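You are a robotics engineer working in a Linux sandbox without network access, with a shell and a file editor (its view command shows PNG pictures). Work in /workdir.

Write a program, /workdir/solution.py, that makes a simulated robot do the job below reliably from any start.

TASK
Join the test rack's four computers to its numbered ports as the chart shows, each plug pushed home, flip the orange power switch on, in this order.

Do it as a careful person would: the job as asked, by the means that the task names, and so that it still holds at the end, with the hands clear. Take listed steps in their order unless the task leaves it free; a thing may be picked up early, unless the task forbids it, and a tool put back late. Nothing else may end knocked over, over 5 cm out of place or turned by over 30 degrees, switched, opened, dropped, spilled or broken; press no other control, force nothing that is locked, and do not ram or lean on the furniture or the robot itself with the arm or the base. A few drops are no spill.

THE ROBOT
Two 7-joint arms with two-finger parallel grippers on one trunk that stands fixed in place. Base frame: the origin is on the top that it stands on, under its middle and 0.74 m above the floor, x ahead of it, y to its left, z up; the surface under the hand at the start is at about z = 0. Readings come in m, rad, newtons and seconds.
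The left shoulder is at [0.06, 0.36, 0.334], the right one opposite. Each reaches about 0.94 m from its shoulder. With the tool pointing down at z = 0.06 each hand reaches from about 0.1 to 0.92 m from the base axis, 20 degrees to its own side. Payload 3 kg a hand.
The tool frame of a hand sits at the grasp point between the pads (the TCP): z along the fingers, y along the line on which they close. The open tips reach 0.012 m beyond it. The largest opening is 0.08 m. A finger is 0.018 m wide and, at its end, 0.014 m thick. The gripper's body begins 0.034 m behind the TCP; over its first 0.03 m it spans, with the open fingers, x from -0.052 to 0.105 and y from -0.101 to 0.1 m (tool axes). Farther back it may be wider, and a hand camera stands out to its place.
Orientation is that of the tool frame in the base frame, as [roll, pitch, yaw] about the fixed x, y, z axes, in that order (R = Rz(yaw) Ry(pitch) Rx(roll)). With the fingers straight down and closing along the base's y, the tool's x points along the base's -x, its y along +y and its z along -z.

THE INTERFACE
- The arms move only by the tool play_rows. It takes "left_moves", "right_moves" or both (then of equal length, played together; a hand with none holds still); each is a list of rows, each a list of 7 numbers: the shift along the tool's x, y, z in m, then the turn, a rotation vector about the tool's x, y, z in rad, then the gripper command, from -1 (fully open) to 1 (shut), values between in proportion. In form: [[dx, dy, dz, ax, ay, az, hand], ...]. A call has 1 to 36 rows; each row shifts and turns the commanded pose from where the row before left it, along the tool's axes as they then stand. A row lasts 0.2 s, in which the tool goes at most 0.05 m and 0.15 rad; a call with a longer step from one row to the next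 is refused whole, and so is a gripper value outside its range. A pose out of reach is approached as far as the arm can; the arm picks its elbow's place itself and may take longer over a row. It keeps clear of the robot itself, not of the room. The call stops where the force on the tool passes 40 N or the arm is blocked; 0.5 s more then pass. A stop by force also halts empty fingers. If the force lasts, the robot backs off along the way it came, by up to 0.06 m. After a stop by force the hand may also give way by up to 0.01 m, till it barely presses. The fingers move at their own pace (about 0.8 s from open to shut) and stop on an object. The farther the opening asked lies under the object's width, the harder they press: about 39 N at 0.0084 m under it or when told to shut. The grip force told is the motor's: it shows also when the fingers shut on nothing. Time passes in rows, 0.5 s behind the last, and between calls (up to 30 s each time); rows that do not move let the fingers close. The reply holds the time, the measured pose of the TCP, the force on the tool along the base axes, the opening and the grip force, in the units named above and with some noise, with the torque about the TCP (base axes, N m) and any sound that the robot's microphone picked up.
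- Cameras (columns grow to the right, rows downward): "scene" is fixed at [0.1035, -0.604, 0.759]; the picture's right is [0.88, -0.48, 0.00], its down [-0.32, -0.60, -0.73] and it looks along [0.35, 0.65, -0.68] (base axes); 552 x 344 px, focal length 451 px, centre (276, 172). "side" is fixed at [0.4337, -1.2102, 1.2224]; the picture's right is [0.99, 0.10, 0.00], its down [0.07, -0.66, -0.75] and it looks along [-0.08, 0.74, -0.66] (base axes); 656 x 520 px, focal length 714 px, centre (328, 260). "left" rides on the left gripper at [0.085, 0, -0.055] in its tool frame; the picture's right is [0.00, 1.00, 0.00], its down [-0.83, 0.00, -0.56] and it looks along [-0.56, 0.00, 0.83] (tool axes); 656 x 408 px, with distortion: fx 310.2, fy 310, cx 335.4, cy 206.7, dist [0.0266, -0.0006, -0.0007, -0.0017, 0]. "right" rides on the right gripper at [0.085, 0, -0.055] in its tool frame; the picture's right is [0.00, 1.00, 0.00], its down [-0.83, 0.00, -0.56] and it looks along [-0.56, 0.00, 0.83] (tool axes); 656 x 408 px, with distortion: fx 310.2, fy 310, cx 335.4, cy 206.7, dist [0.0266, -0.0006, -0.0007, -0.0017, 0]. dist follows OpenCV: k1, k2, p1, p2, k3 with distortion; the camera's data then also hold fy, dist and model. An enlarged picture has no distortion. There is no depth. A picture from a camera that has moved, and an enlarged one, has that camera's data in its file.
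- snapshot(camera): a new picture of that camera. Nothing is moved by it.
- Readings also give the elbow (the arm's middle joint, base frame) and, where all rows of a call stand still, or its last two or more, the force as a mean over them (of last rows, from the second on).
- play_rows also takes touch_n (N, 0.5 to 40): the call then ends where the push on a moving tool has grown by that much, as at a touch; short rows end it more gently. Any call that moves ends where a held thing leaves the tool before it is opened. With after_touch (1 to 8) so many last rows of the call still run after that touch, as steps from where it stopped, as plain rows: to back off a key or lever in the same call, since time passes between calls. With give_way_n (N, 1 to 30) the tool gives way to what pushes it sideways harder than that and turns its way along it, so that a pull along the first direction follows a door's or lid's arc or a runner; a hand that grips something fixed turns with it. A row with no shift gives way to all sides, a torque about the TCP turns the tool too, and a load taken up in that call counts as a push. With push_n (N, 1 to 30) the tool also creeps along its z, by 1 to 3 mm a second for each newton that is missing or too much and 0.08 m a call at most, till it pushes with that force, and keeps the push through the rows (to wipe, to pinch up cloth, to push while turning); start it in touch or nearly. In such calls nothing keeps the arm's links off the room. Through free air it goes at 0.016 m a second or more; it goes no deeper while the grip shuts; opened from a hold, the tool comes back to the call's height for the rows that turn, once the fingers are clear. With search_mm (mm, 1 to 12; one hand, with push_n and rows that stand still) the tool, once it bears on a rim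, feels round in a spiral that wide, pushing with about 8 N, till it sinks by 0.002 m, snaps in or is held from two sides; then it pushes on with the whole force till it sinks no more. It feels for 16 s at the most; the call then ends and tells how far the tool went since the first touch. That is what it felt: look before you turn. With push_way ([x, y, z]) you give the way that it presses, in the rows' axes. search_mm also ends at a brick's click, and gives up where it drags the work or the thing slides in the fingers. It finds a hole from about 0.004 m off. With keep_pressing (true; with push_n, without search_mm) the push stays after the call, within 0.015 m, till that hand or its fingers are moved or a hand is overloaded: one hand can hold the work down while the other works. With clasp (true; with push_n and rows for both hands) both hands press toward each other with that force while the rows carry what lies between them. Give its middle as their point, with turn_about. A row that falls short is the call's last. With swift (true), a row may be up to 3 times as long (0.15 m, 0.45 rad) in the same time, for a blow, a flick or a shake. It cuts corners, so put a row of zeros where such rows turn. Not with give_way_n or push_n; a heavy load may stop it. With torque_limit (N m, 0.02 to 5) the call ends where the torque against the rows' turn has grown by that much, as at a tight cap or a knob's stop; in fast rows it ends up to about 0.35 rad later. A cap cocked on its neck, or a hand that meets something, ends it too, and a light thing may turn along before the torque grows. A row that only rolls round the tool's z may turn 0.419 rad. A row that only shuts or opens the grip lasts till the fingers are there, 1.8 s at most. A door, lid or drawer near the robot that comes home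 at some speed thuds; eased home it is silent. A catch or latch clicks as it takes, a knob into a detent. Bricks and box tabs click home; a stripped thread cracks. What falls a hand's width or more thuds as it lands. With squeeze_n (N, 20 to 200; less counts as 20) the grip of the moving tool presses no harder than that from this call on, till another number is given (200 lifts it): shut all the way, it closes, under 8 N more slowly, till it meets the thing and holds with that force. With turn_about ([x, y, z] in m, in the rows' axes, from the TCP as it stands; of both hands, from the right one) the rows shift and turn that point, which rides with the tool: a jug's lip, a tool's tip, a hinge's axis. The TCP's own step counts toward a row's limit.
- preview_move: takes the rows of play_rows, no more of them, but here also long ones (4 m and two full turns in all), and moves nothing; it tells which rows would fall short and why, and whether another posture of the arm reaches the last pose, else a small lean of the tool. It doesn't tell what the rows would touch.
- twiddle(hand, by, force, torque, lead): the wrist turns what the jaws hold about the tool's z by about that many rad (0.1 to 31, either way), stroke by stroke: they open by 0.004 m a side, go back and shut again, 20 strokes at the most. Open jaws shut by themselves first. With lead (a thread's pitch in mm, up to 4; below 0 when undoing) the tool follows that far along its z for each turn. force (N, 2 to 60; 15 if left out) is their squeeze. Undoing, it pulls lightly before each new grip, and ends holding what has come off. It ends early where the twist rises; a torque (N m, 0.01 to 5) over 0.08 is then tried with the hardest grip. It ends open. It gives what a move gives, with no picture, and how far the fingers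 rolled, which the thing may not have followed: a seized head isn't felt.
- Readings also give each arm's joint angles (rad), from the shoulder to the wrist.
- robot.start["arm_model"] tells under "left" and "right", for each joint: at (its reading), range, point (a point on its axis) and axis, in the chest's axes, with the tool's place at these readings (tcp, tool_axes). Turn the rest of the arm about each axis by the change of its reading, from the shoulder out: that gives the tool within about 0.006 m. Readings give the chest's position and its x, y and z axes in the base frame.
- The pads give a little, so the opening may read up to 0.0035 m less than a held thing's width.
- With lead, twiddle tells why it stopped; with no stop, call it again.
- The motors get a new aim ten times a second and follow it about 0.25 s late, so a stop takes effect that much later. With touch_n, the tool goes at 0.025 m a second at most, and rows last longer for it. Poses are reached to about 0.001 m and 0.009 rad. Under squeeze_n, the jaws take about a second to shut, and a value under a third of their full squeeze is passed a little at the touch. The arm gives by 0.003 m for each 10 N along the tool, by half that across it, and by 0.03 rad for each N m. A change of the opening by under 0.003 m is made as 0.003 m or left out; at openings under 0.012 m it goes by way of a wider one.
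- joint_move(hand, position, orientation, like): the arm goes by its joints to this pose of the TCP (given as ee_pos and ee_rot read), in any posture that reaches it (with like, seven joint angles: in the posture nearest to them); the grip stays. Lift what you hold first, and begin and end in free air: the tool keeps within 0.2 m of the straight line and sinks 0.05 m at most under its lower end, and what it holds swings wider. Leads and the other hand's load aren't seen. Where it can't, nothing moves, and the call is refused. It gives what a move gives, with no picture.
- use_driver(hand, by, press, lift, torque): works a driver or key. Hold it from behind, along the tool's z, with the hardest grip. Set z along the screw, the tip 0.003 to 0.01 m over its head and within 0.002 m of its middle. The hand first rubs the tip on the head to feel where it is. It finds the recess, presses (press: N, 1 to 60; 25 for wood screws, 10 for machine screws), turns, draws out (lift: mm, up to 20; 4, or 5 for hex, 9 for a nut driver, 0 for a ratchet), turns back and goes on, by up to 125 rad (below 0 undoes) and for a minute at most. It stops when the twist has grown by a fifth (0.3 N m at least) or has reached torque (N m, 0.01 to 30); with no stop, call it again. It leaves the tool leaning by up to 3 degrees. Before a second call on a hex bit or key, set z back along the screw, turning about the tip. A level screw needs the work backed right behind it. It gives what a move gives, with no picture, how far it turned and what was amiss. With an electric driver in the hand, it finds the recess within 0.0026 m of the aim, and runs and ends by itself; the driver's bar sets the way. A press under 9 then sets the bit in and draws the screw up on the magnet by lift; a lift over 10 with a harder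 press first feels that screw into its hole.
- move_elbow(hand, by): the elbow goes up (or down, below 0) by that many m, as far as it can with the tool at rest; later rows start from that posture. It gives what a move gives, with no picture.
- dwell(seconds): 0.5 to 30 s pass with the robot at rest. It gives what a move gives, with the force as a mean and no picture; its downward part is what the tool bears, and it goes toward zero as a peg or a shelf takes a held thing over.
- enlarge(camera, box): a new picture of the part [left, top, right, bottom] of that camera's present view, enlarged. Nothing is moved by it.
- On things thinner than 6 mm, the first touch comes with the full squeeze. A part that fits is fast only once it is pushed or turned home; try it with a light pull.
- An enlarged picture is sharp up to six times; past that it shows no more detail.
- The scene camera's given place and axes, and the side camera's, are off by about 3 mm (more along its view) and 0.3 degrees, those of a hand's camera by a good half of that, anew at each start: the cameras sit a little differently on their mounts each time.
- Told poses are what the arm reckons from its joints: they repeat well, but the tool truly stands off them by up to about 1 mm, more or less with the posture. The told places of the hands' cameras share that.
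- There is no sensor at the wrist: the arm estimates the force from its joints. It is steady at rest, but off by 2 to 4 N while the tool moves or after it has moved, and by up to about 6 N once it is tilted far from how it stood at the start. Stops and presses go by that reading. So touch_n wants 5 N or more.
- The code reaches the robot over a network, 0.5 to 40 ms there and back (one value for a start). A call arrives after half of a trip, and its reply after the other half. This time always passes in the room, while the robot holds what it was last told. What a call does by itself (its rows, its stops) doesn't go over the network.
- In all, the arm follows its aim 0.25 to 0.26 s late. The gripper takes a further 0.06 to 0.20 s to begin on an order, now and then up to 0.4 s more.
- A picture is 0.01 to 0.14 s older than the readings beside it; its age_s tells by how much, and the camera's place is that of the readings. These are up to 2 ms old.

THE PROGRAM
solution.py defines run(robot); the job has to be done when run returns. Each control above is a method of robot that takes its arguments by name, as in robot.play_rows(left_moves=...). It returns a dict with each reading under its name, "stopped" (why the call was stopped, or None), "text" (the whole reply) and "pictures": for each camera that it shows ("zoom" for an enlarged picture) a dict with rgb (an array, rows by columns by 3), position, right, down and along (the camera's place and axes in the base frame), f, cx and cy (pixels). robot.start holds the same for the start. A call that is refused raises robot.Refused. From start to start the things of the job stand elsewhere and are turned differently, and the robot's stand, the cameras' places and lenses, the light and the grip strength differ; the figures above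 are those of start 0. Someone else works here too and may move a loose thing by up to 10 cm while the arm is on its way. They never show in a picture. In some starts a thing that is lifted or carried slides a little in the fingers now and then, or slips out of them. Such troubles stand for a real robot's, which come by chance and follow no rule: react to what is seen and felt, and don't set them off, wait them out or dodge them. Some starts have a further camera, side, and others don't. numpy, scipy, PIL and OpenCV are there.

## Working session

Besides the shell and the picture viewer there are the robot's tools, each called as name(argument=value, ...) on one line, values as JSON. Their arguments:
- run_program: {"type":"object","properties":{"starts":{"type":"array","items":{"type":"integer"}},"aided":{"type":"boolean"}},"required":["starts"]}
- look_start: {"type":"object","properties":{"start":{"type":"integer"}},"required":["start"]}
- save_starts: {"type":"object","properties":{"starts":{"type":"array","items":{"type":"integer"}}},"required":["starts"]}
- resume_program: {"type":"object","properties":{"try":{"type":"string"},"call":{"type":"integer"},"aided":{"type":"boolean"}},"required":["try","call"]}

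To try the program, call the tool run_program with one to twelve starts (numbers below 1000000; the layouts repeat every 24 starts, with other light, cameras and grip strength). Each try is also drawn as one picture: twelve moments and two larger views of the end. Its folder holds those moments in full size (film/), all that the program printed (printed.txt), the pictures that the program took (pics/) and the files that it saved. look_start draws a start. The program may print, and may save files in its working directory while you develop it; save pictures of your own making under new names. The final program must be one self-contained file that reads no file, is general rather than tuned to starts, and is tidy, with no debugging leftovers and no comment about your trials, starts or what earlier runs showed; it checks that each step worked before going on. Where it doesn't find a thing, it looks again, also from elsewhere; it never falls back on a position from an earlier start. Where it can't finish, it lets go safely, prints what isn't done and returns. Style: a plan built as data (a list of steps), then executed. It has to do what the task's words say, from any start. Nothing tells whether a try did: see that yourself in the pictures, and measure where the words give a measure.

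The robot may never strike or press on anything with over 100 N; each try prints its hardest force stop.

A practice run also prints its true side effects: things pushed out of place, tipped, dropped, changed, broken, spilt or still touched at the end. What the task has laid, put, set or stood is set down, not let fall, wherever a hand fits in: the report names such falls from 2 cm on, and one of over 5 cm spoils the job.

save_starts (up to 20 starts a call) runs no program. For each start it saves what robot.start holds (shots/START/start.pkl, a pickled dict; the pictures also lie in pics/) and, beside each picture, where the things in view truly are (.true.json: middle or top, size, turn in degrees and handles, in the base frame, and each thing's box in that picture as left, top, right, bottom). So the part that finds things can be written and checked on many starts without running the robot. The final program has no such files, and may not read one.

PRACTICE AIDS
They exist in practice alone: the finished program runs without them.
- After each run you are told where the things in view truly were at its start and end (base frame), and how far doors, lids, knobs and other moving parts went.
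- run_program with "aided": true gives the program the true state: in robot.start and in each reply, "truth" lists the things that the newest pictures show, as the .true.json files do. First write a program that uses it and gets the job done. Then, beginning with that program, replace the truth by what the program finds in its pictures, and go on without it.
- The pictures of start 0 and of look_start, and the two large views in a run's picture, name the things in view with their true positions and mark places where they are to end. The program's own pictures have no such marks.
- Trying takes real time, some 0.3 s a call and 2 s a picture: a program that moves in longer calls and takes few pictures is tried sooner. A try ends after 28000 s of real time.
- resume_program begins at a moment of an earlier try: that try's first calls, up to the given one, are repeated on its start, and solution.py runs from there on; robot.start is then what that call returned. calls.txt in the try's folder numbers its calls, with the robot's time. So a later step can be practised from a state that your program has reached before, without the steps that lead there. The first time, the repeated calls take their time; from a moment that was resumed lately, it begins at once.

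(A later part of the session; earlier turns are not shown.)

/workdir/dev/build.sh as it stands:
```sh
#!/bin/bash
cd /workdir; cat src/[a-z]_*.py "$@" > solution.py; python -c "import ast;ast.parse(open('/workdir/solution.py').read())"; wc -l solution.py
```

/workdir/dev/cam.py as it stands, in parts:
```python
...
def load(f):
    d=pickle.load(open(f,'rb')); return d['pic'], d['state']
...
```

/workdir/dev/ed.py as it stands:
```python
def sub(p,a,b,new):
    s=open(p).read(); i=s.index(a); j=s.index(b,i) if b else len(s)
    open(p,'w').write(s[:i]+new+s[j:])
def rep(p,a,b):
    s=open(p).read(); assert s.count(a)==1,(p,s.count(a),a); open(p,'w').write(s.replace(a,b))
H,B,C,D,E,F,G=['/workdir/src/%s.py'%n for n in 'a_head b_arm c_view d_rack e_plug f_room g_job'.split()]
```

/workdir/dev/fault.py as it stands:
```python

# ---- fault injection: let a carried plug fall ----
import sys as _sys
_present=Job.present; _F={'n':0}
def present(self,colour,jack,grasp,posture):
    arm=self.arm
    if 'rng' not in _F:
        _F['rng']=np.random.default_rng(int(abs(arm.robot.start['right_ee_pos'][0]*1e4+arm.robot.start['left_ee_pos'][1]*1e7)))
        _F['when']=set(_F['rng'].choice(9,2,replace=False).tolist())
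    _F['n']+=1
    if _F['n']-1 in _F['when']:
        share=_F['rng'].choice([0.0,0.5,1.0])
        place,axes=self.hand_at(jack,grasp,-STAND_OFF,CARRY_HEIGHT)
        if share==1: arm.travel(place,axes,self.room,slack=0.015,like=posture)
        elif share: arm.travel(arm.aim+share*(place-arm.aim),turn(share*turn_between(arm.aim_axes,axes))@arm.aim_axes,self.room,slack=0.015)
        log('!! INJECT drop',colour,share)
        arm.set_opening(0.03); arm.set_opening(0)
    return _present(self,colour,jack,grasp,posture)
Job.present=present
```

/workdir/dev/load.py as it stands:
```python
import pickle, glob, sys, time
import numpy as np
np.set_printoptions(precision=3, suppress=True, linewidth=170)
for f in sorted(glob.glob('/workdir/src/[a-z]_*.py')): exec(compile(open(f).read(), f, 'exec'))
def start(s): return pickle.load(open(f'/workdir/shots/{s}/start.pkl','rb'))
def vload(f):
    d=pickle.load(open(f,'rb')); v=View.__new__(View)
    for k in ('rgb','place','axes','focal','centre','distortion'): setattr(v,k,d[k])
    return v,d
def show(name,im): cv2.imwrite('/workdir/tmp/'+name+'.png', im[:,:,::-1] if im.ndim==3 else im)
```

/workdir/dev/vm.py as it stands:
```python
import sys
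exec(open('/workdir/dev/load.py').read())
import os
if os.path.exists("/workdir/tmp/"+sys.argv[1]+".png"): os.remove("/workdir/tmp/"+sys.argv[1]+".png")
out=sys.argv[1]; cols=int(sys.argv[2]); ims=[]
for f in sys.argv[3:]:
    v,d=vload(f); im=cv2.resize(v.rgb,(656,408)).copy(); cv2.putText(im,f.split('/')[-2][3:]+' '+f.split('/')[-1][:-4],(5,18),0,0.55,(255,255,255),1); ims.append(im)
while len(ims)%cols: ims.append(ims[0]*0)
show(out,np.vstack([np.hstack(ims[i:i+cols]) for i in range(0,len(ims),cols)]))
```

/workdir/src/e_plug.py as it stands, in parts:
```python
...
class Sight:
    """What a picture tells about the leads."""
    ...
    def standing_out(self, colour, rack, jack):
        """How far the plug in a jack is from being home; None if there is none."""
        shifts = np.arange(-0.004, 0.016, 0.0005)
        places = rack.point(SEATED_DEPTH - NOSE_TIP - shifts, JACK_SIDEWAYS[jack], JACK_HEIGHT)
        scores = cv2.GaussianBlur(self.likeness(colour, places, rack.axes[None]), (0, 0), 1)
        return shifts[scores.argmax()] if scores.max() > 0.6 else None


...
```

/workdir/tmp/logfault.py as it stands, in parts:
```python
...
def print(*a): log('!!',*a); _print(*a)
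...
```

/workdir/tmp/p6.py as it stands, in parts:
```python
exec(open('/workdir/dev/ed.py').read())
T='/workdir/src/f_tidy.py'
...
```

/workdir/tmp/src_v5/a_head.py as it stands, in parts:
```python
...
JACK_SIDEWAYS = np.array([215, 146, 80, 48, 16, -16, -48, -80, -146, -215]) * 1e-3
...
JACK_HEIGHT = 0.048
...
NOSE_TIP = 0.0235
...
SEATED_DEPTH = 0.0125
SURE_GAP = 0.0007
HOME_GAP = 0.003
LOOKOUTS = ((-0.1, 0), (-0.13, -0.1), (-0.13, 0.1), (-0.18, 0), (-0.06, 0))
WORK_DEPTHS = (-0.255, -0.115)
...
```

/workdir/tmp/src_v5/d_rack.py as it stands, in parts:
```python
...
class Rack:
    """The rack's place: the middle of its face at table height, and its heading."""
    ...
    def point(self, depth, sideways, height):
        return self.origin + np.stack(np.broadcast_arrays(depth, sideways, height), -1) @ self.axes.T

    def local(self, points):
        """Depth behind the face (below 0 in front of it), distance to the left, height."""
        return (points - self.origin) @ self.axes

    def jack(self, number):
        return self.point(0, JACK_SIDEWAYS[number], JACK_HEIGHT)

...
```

```bash
cd /workdir && cut -c1-230 runs/044_start100/log.txt | sed -n '20,140p'; ls runs/044_start100/*.pkl
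```

```text
  672 r play_ 284.2 -34.8 269.8 F 2 1 -1 w25.4  
  678 r joint 338.9 -30.8 73.8 F -1 0 3 w25.4 [1.6, 0.3, -0.7, 2.7, -0.0, -0.1, -2.8] 
  PIC v003_look_again b(404,-15,48|0,89) b(402,-82,48|5,89) g(403,-151,48|1,91) g(332,-27,42|50,118) r(404,281,48|0,90) r(175,138,6|-96,90) y(404,145,49|0,88) y(404,211,48|0,89)
!! plug the green lead into its port: the green plug does not lie as it was seen
> plug_in green 4
  684 r joint 285.0 165.0 269.8 F 1 -2 -1 w25.4 [0.8, 0.3, 0.3, 1.9, 0.3, 1.2, 0.9] 
  685 r play_ 285.0 165.0 269.7 F 1 -2 -0 w79.8  
  PIC v004_look_down b(404,-15,48|0,89) b(402,-82,48|5,89) g(403,-151,48|1,91) g(332,-27,42|50,118) r(404,281,48|0,90) r(175,138,6|-96,90) y(404,145,49|0,88) y(404,211,48|0,89)
< loose_plugs [g(330,-52|176|0.89) r(175,139|-96|0.97)]
  686 r joint 284.2 -35.0 270.2 F 3 1 2 w79.8 [0.9, -0.2, -0.1, 2.5, 0.3, 1.2, 0.7] 
  PIC v005_look_down b(404,-15,48|0,89) b(402,-82,48|5,89) g(403,-151,48|1,91) g(332,-27,42|50,118) r(404,281,48|0,90) r(175,138,6|-96,90) y(404,145,49|0,88) y(404,211,48|0,89)
  688 r joint 284.4 165.9 269.8 F 1 -2 3 w79.8 [0.7, 0.3, 0.4, 1.9, 0.3, 1.2, 1.0] 
  PIC v006_look_down b(404,-15,48|0,89) b(402,-82,48|5,89) g(403,-151,48|1,91) g(332,-27,42|50,118) r(404,281,48|0,90) r(175,138,6|-96,90) y(404,145,49|0,88) y(404,211,48|0,89)
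< next_move M(0.15 g(331,-26|52|0.89) -> g(267,5|77|0.89) carry)
> take g(331,-26|52|0.89) right [. .] G(sk0.0 t0.05 r0.00 a-3 o25)
  692 r play_ 284.7 165.4 270.0 F 1 -2 4 w24.8  
  694 r joint 329.3 -29.3 73.4 F -1 -2 2 w24.8 [0.8, 0.2, 0.0, 2.7, -0.0, 0.2, -0.0] 
  695 r play_ 329.4 -29.0 82.0 F 0 -0 -0 w24.8  
  697 r play_ 329.5 -28.9 52.9 F 1 -1 3 w24.8  
  698 r play_ 329.5 -28.9 52.9 F 1 -1 3 w13.2  
  699 r play_ 329.4 -29.4 73.3 F -1 -1 1 w13.2  
  702 r play_ 265.5 1.0 72.9 F 2 -3 -0 w13.2  
  706 r play_ 265.8 1.5 24.4 F 0 -2 5 w13.0  TOUCH
  707 r play_ 265.6 0.5 24.4 F -0 -2 2 w21.0  
  708 r play_ 265.4 0.5 38.8 F 0 -1 1 w21.0  
  709 r play_ 265.4 0.6 38.8 F 0 -1 1 w36.1  
< carry True
  710 r play_ 265.3 0.5 73.7 F 2 -1 -0 w36.1  
  713 r joint 284.2 165.0 269.8 F 2 -1 2 w36.1 [0.8, 0.3, 0.3, 1.9, 0.3, 1.2, 0.9] 
  714 r play_ 284.4 165.0 269.9 F 2 -0 2 w79.8  
  PIC v007_look_down b(404,-15,48|0,89) b(402,-82,48|4,89) g(403,-151,48|1,91) g(268,-9,8|85,90) r(404,281,48|0,90) r(175,138,6|-96,90) y(404,145,49|0,88) y(404,211,48|0,89)
< loose_plugs [g(268,-10|85|0.93) r(175,138|-97|0.97)]
> take g(268,-10|85|0.93) right [. .] G(sk0.0 t0.05 r0.00 a-3 o25)
  716 r play_ 284.4 164.9 269.8 F 2 -1 2 w25.2  
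  718 r joint 267.9 -14.1 74.3 F 0 0 2 w25.2 [0.8, 0.2, 0.2, 2.7, -0.0, 0.2, -0.5] 
  PIC v008_look_again b(404,-15,48|0,89) b(402,-82,48|4,89) g(403,-151,48|1,91) g(268,-9,8|85,90) r(404,281,48|0,90) r(175,138,6|-96,90) y(404,145,49|0,88) y(404,211,48|0,89)
  720 r play_ 266.7 -10.9 46.7 F 1 -3 3 w25.2  
  723 r play_ 267.0 -10.5 16.8 F 0 0 2 w25.2  
  724 r play_ 267.0 -10.6 16.7 F -0 0 1 w13.2  
  725 r play_ 267.3 -11.9 74.9 F 2 1 -1 w13.2  
  728 r joint 352.9 81.5 74.2 F 0 1 1 w13.2 [1.1, 0.4, -0.1, 2.3, -0.0, 0.4, 1.0] 
  728 r play_ 352.9 80.7 59.1 F 2 -1 2 w13.2  
  729 r play_ 352.7 80.6 59.1 F 2 -0 2 w13.2  
  PIC v009_present b(404,-15,48|0,89) b(402,-82,48|4,89) g(403,-151,48|1,91) g(355,80,49|0,90) r(404,281,48|0,90) r(175,138,6|-96,90) y(404,145,49|0,88) y(404,211,48|0,89)
< held_plug [[0.354  0.0808 0.0487] rot[-0.   -0.01 -0.  ]]
> insert green 4 [0.354  0.0808 0.0487] rot[-0.   -0.01 -0.  ]
  730 r play_ 369.6 80.5 58.2 F -3 -2 1 w13.2  
  731 r play_ 384.7 81.0 58.1 F -1 0 1 w13.2  
  733 r play_ 391.0 80.7 58.5 F -1 -1 2 w13.2  TOUCH
  736 r play_ 402.4 81.0 59.2 F -3 -2 1 w13.2  STOP stopped in row 3 (right hand): it sank and bears again, or is held from two sides; the commanded pose is now t the right tool went since the first touch: [0.0094, -0.0002, 0.0006
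  737 r play_ 402.4 81.0 59.1 F -2 -1 0 w18.3  
  738 r play_ 402.2 81.3 80.8 F 2 -1 -2 w18.3  
  739 r play_ 377.4 81.7 86.2 F 0 1 0 w18.3  
> plug_in red 6
  741 r joint 314.6 65.2 270.6 F 1 -1 0 w18.3 [0.2, 0.1, 0.7, 2.1, 0.3, 1.2, 0.8] 
  742 r play_ 314.6 65.1 270.1 F 1 -1 1 w79.8  
  PIC v010_look_down b(404,-15,48|0,89) b(402,-82,48|4,89) g(404,81,49|0,88) g(403,-151,48|1,91) r(404,281,48|0,90) r(175,138,6|-96,90) y(404,145,49|0,88) y(404,211,48|0,89)
< loose_plugs [r(175,138|-97|0.95)]
> take r(175,138|-97|0.95) right [. .] G(sk0.0 t0.05 r0.00 a-3 o25 REV)
  745 r play_ 314.7 65.1 270.1 F 1 -1 1 w24.8  
  747 r joint 174.8 141.8 74.0 F 2 1 3 w24.8 [1.0, 0.4, 0.4, 2.3, -0.3, 0.5, 0.1] 
  PIC v011_look_again b(404,-15,48|0,89) b(402,-82,48|4,89) g(404,81,49|0,88) g(403,-151,48|1,91) r(404,281,48|0,90) r(175,138,6|-96,90) y(404,145,49|0,88) y(404,211,48|0,89)
  749 r play_ 174.3 140.3 46.8 F 1 -0 3 w24.8  
  751 r play_ 174.4 140.4 16.7 F 1 1 3 w24.8  
  752 r play_ 174.4 140.4 16.6 F 1 0 3 w13.2  
  754 r play_ 174.3 140.2 75.0 F 0 0 -1 w13.2  
  757 r joint 352.5 17.1 74.0 F -0 1 1 w13.2 [0.6, 0.3, 0.2, 2.5, -0.3, 0.3, -2.0] 
  758 r play_ 352.8 17.5 59.3 F 0 0 2 w13.2  
  758 r play_ 352.8 17.2 59.2 F 0 1 2 w13.2  
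  PIC v012_present b(404,-15,48|0,89) b(402,-82,48|4,89) g(404,81,49|0,88) g(403,-151,48|1,91) r(404,281,48|0,90) r(355,17,49|-1,90) y(404,145,49|0,88) y(404,211,48|0,89)
< held_plug [[0.3553 0.0168 0.0488] rot[-0.   -0.01 -0.  ]]
> insert red 6 [0.3553 0.0168 0.0488] rot[-0.   -0.01 -0.  ]
  759 r play_ 368.4 17.3 58.2 F -2 -1 2 w13.2  
  760 r play_ 383.6 17.2 58.3 F -2 -1 1 w13.2  
  762 r play_ 390.6 17.3 58.4 F -1 -0 1 w13.2  TOUCH
  766 r play_ 402.8 17.6 59.0 F -3 -1 2 w13.2  STOP stopped in row 3 (right hand): it sank and bears again, or is held from two sides; the commanded pose is now t the right tool went since the first touch: [0.0095, -0.0001, 0.0006
  767 r play_ 402.7 17.6 59.0 F -1 -0 2 w18.3  
  768 r play_ 402.9 17.0 80.9 F 1 -2 2 w18.3  
  769 r play_ 378.3 17.8 86.6 F 2 -2 0 w18.3  
> check_plugs
> plug_in yellow 1
> plug_in yellow 2
> plug_in blue 8
> plug_in blue 7
> plug_in green 9
> plug_in green 4
> plug_in red 0
> plug_in red 6
  775 r joint 304.5 65.3 189.8 F 1 -0 1 w18.3 [-0.2, 0.1, 1.3, 2.5, -0.6, 0.6, 1.5] 
  776 r play_ 304.3 65.3 189.7 F 1 -0 1 w79.6  
  PIC v013_gaps b(404,-15,48|0,89) b(402,-82,48|4,89) g(404,81,48|0,89) g(403,-151,48|1,91) r(404,17,48|0,89) r(404,281,48|0,90) y(404,145,48|0,89) y(404,211,48|0,89)
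< standing_out -0.0005
< standing_out -0.0015
  PIC v014_gaps b(404,-15,48|0,89) b(402,-82,48|4,89) g(404,81,48|0,89) g(403,-151,48|1,91) r(404,17,48|0,89) r(404,281,48|0,90) y(404,145,48|0,89) y(404,211,48|0,89)
< standing_out -0.0020
< standing_out -0.0015
< standing_out -0.0015
< standing_out -0.0010
  PIC v015_gaps b(404,-15,48|0,89) b(402,-82,48|4,89) g(404,81,48|0,89) g(403,-151,48|1,91) r(404,17,48|0,89) r(404,281,48|0,90) y(404,145,48|0,89) y(404,211,48|0,89)
< standing_out 0.0005
< standing_out 0.0015
> push_again 9 0.0015
  777 r play_ 304.3 65.3 189.6 F 1 -0 2 w19.3  
  780 r joint 399.1 -150.0 88.5 F 1 3 1 w19.3 [0.1, 0.1, 0.4, 2.7, -0.3, 0.2, 0.8] 
  782 r play_ 400.1 -149.5 58.6 F 0 0 3 w19.3  
  783 r play_ 400.0 -150.2 58.6 F 0 -2 3 w13.2  
  800 r play_ 402.5 -150.3 59.6 F -6 9 -9 w13.2   the right tool went since the first touch: [0.0023, -0.0002, 0.0009]
  802 r play_ 402.5 -150.3 59.5 F 0 0 1 w18.3  
  803 r play_ 405.5 -152.8 86.1 F -0 -0 -2 w18.3  
  804 r play_ 380.4 -152.9 90.9 F 2 0 3 w18.3  
!! check the plugs: a green plug was not home
> check_plugs
> plug_in yellow 1
> plug_in yellow 2
> plug_in blue 8
> plug_in blue 7
> plug_in green 9
> plug_in green 4
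> plug_in red 0
> plug_in red 6
  806 r joint 304.4 65.1 190.3 F 0 -1 1 w18.3 [-0.2, 0.1, 1.3, 2.5, -0.6, 0.6, 1.5] 
runs/044_start100/v000_look_down.pkl
runs/044_start100/v001_look_again.pkl
runs/044_start100/v002_look_down.pkl
runs/044_start100/v003_look_again.pkl
runs/044_start100/v004_look_down.pkl
runs/044_start100/v005_look_down.pkl
runs/044_start100/v006_look_down.pkl
runs/044_start100/v007_look_down.pkl
runs/044_start100/v008_look_again.pkl
runs/044_start100/v009_present.pkl
runs/044_start100/v010_look_down.pkl
runs/044_start100/v011_look_again.pkl
runs/044_start100/v012_present.pkl
runs/044_start100/v013_gaps.pkl
runs/044_start100/v014_gaps.pkl
runs/044_start100/v015_gaps.pkl
runs/044_start100/v016_gaps.pkl
runs/044_start100/v017_gaps.pkl
runs/044_start100/v018_gaps.pkl
runs/044_start100/v019_spot_switch.pkl
runs/044_start100/v020_spot_switch.pkl
```

```bash
cd /workdir && grep -n "PIC" runs/042_start100/log.txt | awk '{print $1,$3,$4,$5,$6,$7}' | sed -n '26,54p'; grep -n -i "pop" runs/042_start100/log.txt | cut -c1-200
```

```text
206: v025_loose_plugs b(252,18,6|76,90) b(236,15,6|81,90) g(293,-81,6|96,90) g(249,-89,6|100,90)
210: v026_loose_plugs b(252,18,6|76,90) b(236,15,6|81,90) g(293,-81,6|96,90) g(249,-89,6|100,90)
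215: v027_take b(252,18,6|76,90) b(236,15,6|81,90) g(293,-81,6|96,90) g(249,-89,6|100,90)
223: v028_present b(252,18,6|76,90) b(236,15,6|81,90) g(293,-81,6|96,90) g(249,-89,6|100,90)
236: v029_loose_plugs b(252,18,6|76,90) b(236,15,6|81,90) g(293,-81,6|96,90) g(249,-89,6|100,90)
249: v030_loose_plugs b(188,29,6|101,90) b(174,20,6|95,90) g(293,-81,6|96,90) g(251,-90,6|100,90)
262: v031_loose_plugs b(188,27,6|101,90) b(140,-21,6|101,90) g(293,-81,6|96,90) g(252,-90,6|101,90)
267: v032_take b(188,27,6|101,90) b(140,-21,6|101,90) g(293,-81,6|96,90) g(252,-90,6|101,90)
275: v033_present b(355,-81,48|0,90) b(131,-10,6|114,90) g(293,-81,6|96,90) g(257,-109,6|95,90)
288: v034_loose_plugs b(404,-81,48|0,89) b(130,-5,6|113,90) g(293,-81,6|97,90) g(269,-101,6|109,88)
294: v035_take b(404,-81,48|0,89) b(130,-5,6|113,90) g(293,-81,6|97,90) g(269,-101,6|109,88)
308: v036_loose_plugs b(404,-81,48|0,89) b(130,-5,6|114,90) g(291,-47,6|97,90) g(270,-102,6|105,90)
313: v037_take b(404,-81,48|0,89) b(130,-5,6|114,90) g(291,-47,6|97,90) g(270,-102,6|105,90)
325: v038_present b(404,-81,48|0,89) b(131,-5,6|122,90) g(336,-87,6|59,90) g(270,-103,6|72,90)
332: v039_loose_plugs b(404,-81,48|0,89) b(131,-5,6|122,90) g(336,-87,6|59,90) g(270,-103,6|72,90)
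338: v040_take b(404,-81,48|0,89) b(131,-5,6|122,90) g(336,-87,6|59,90) g(270,-103,6|72,90)
346: v041_present b(403,-84,49|9,88) b(131,-4,6|126,90) g(355,-150,48|0,90) g(271,-103,6|55,90)
366: v042_loose_plugs b(402,-83,49|6,88) b(166,-17,6|128,90) g(403,-151,48|1,91) g(273,-100,6|53,91)
372: v043_take b(402,-83,49|6,88) b(166,-17,6|128,90) g(403,-151,48|1,91) g(273,-100,6|53,91)
386: v044_loose_plugs b(402,-83,49|6,88) b(166,-17,6|128,90) g(403,-151,48|1,91) g(273,-100,6|53,91)
391: v045_take b(402,-83,49|6,88) b(166,-17,6|128,90) g(403,-151,48|1,91) g(273,-100,6|53,91)
399: v046_present b(402,-83,49|6,88) b(166,-17,6|128,90) g(403,-151,48|1,91) g(273,-100,6|53,91)
412: v047_loose_plugs b(402,-83,49|6,88) b(166,-17,6|128,90) g(403,-151,48|1,91) g(273,-100,6|53,91)
418: v048_take b(402,-83,49|6,88) b(166,-17,6|128,90) g(403,-151,48|1,91) g(273,-100,6|53,91)
432: v049_loose_plugs b(402,-83,49|5,88) b(187,-32,6|127,90) g(403,-151,48|1,91) g(298,-123,6|41,92)
437: v050_take b(402,-83,49|5,88) b(187,-32,6|127,90) g(403,-151,48|1,91) g(298,-123,6|41,92)
445: v051_present b(402,-82,49|5,88) b(356,-15,48|1,90) g(403,-151,48|1,91) g(299,-122,7|38,93)
458: v052_loose_plugs b(404,-15,49|0,88) b(402,-82,49|5,89) g(403,-151,48|1,91) g(299,-121,6|39,92)
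463: v053_take b(404,-15,49|0,88) b(402,-82,49|5,89) g(403,-151,48|1,91) g(299,-121,6|39,92)
```

```bash
cd /workdir && sed -n '336,366p' runs/042_start100/log.txt | cut -c1-330; python dev/vm.py m 2 runs/042_start100/v040_take.pkl runs/042_start100/v041_present.pkl runs/042_start100/v042_loose_plugs.pkl runs/044_start100/v018_gaps.pkl
```

```text
  438 r play_ 284.2 -34.7 270.2 F 2 -1 -0 w29.4  
  444 r joint 333.2 -91.6 74.1 F 1 -2 2 w29.4 [1.0, 0.2, -0.3, 2.9, -0.4, -0.2, -2.8] 
  PIC v040_take b(404,-81,48|0,89) b(131,-5,6|122,90) g(336,-87,6|59,90) g(270,-103,6|72,90) r(405,281,48|0,90) r(200,147,6|-88,90) y(404,211,48|0,89) y(248,148,6|-80,90)
  446 r play_ 334.1 -86.6 46.3 F 0 -1 2 w29.4  
  448 r play_ 334.0 -86.5 17.3 F 1 -1 3 w29.4  
  449 r play_ 334.0 -86.5 17.3 F 1 -2 3 w13.0  
  450 r play_ 333.1 -86.4 74.7 F -1 -2 -1 w13.0  
  452 r joint 352.3 -149.0 73.9 F 2 4 -1 w13.2 [1.6, 0.2, -0.8, 2.9, 0.1, -0.1, -2.5] 
  452 r play_ 353.1 -150.3 59.8 F 2 0 1 w13.0  
  453 r play_ 352.7 -150.2 59.7 F 2 0 1 w13.0  
  PIC v041_present b(403,-84,49|9,88) b(131,-4,6|126,90) g(355,-150,48|0,90) g(271,-103,6|55,90) r(405,281,48|0,90) r(200,147,6|-88,90) y(404,211,48|0,89) y(248,148,6|-80,90)
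< held_plug [[ 0.3556 -0.1502  0.0487] rot[ 0.  0. -0.]]
> insert green 9 [ 0.3556 -0.1502  0.0487] rot[ 0.  0. -0.]
  454 r play_ 367.9 -149.9 58.9 F -3 0 2 w13.0  
  455 r play_ 382.4 -149.0 58.7 F -3 1 1 w13.0  
  457 r play_ 388.4 -148.0 59.1 F -3 1 -0 w13.0  TOUCH
  462 r play_ 397.1 -150.2 59.6 F -4 0 2 w13.2  STOP stopped in row 3 (right hand): it sank and bears again, or is held from two sides; the commanded pose is now t the right tool went since the first touch: [0.0083, -0.0011, 0.0006]
  468 r play_ 397.1 -150.3 59.7 F -2 0 1 w13.2  STOP stopped in row 3 (right hand): it sank and bears again, or is held from two sides; the commanded pose is now t the right tool went since the first touch: [0.0, -0.0001, 0.0]
  472 r play_ 400.5 -150.6 58.7 F -20 0 4 w13.2  
  488 r play_ 400.2 -150.5 58.7 F -8 -2 3 w13.2   the right tool went since the first touch: [-0.0003, 0.0001, 0.0]
  492 r play_ 401.8 -150.3 58.5 F -24 -0 6 w13.2   heard: snap
  509 r play_ 400.8 -150.1 58.4 F -10 2 7 w13.2   the right tool went since the first touch: [-0.0012, 0.0001, -0.0001]
  511 r play_ 399.5 -148.6 58.7 F -4 2 1 w18.9  
  512 r play_ 399.2 -149.2 76.8 F -7 7 -4 w19.3  
  513 r play_ 377.7 -150.9 83.6 F -0 2 2 w18.5  
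> plug_in red 0
> plug_in yellow 2
  516 r joint 346.1 -42.5 207.0 F 2 -1 -0 w18.3 [0.9, -0.1, -0.0, 2.6, 0.0, 0.7, -0.7] 
  519 r joint 314.6 65.4 269.9 F 1 -2 -0 w18.3 [0.3, 0.1, 0.6, 2.1, 0.3, 1.2, 0.8] 
  520 r play_ 314.5 65.4 269.9 F 1 -2 -0 w80.0  
  PIC v042_loose_plugs b(402,-83,49|6,88) b(166,-17,6|128,90) g(403,-151,48|1,91) g(273,-100,6|53,91) r(405,281,48|0,90) r(200,147,6|-88,90) y(404,211,48|0,89) y(248,148,6|-80,90)
```

View /workdir/tmp/m.png

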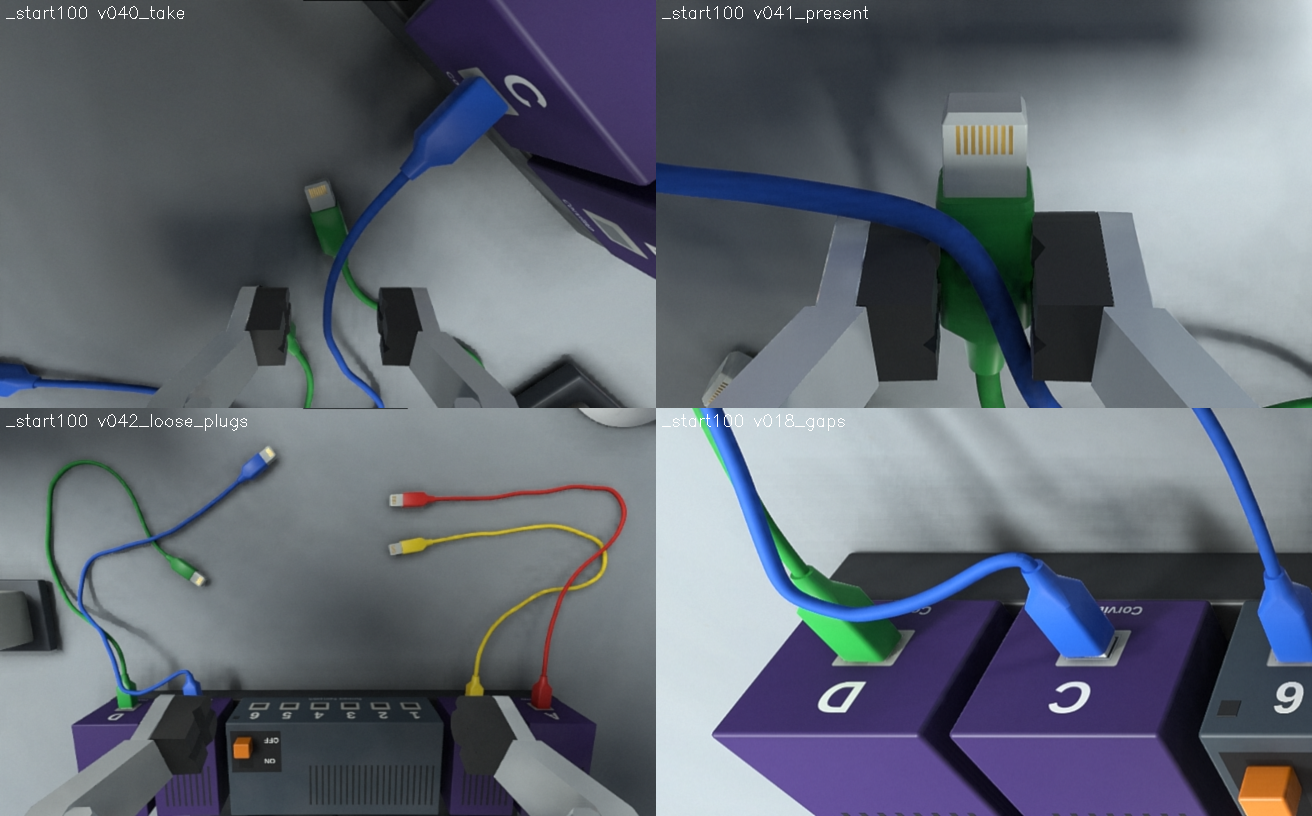

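```bash
cd /workdir && cat > tmp/t_gap.py <<'EOF'
exec(open('/workdir/dev/load.py').read())
rows=[]
for f in sorted(glob.glob('runs/04[0-4]_*/v*_gaps.pkl')):
    v,d=vload(f); rack=Rack(*d['rack']); s=Sight(v)
    if not d['truth']: continue
    face=0.415 if rack.origin[0]>0.39 else 0.365
    mid=rack.local(d['args'][0])[1]
    for j,c in d['seated'].items():
        if abs(JACK_SIDEWAYS[j]-mid)>0.085: continue
        t=min((t for t in d['truth'] if 'plug' in t['name']),key=lambda t:np.linalg.norm(np.array(t['centre'])-rack.jack(j)))
        g=s.standing_out(c,rack,j)
        rows.append((face-0.011-t['centre'][0],np.nan if g is None else g,j,rack.origin[0]-face,f))
a=np.array([r[:4] for r in rows]); a[:,[0,1,3]]*=1e3
print(len(a)); 
import collections
print(sorted(collections.Counter((round(x*2)/2,round(y*2)/2) for x,y in a[:,:2]).items()))
for j in range(10):
    m=a[:,2]==j
    if m.any(): print(j,m.sum(),np.nanmean(a[m,1]-a[m,0]).round(2),np.nanstd(a[m,1]-a[m,0]).round(2))
print(np.corrcoef(a[:,3],np.nan_to_num(a[:,1]-a[:,0]))[0,1], a[:,3].mean(), a[:,3].std())
for r in rows:
    if r[0]>0.0008 or r[1]>0.0002: print(np.round(r[0]*1e3,1),np.round(r[1]*1e3,1),r[2],r[4])
EOF
python tmp/t_gap.py
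```

```text
248
[((-1.0, -2.5), 3), ((-1.0, -2.0), 4), ((-1.0, -1.5), 8), ((-1.0, -1.0), 5), ((-1.0, -0.5), 2), ((0.0, -2.5), 10), ((0.0, -2.0), 50), ((0.0, -1.5), 75), ((0.0, -1.0), 59), ((0.0, -0.5), 24), ((0.0, 0.0), 3), ((1.0, -1.0), 1), ((1.0, 0.0), 1), ((1.0, 1.5), 1), ((2.0, 0.0), 1), ((2.0, 0.5), 1)]
0 31 -1.02 0.43
1 31 -1.15 0.5
2 31 -1.84 0.46
4 31 -1.77 0.4
6 31 -1.61 0.5
7 31 -1.18 0.41
8 31 -1.26 0.57
9 31 -0.69 0.58
0.020566714301899602 -0.09961187045905912 0.3340739459187307
1.0 0.0 6 runs/040_start72/v065_gaps.pkl
1.0 -1.0 6 runs/041_start73/v042_gaps.pkl
2.0 0.5 8 runs/044_start100/v015_gaps.pkl
1.0 1.5 9 runs/044_start100/v015_gaps.pkl
2.0 0.0 8 runs/044_start100/v018_gaps.pkl
```

```bash
cd /workdir && cat > tmp/p7.py <<'EOF'
exec(open('/workdir/dev/ed.py').read())
rep(H,'''SURE_GAP = 0.0007
HOME_GAP = 0.003
''','''APPARENT_DEPTH = 0.014
SURE_GAP = 0.0013
HOME_GAP = 0.0043
''')
rep(E,'''        shifts = np.arange(-0.004, 0.016, 0.0005)
        places = rack.point(SEATED_DEPTH - NOSE_TIP - shifts, JACK_SIDEWAYS[jack], JACK_HEIGHT)
''','''        shifts = np.arange(-0.0025, 0.0175, 0.0005)
        places = rack.point(APPARENT_DEPTH - NOSE_TIP - shifts, JACK_SIDEWAYS[jack], JACK_HEIGHT)
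''')
EOF
python tmp/p7.py; cat dev/log.py dev/fault.py > tmp/logfault.py; dev/build.sh tmp/logfault.py
```

```text
1788 solution.py
```

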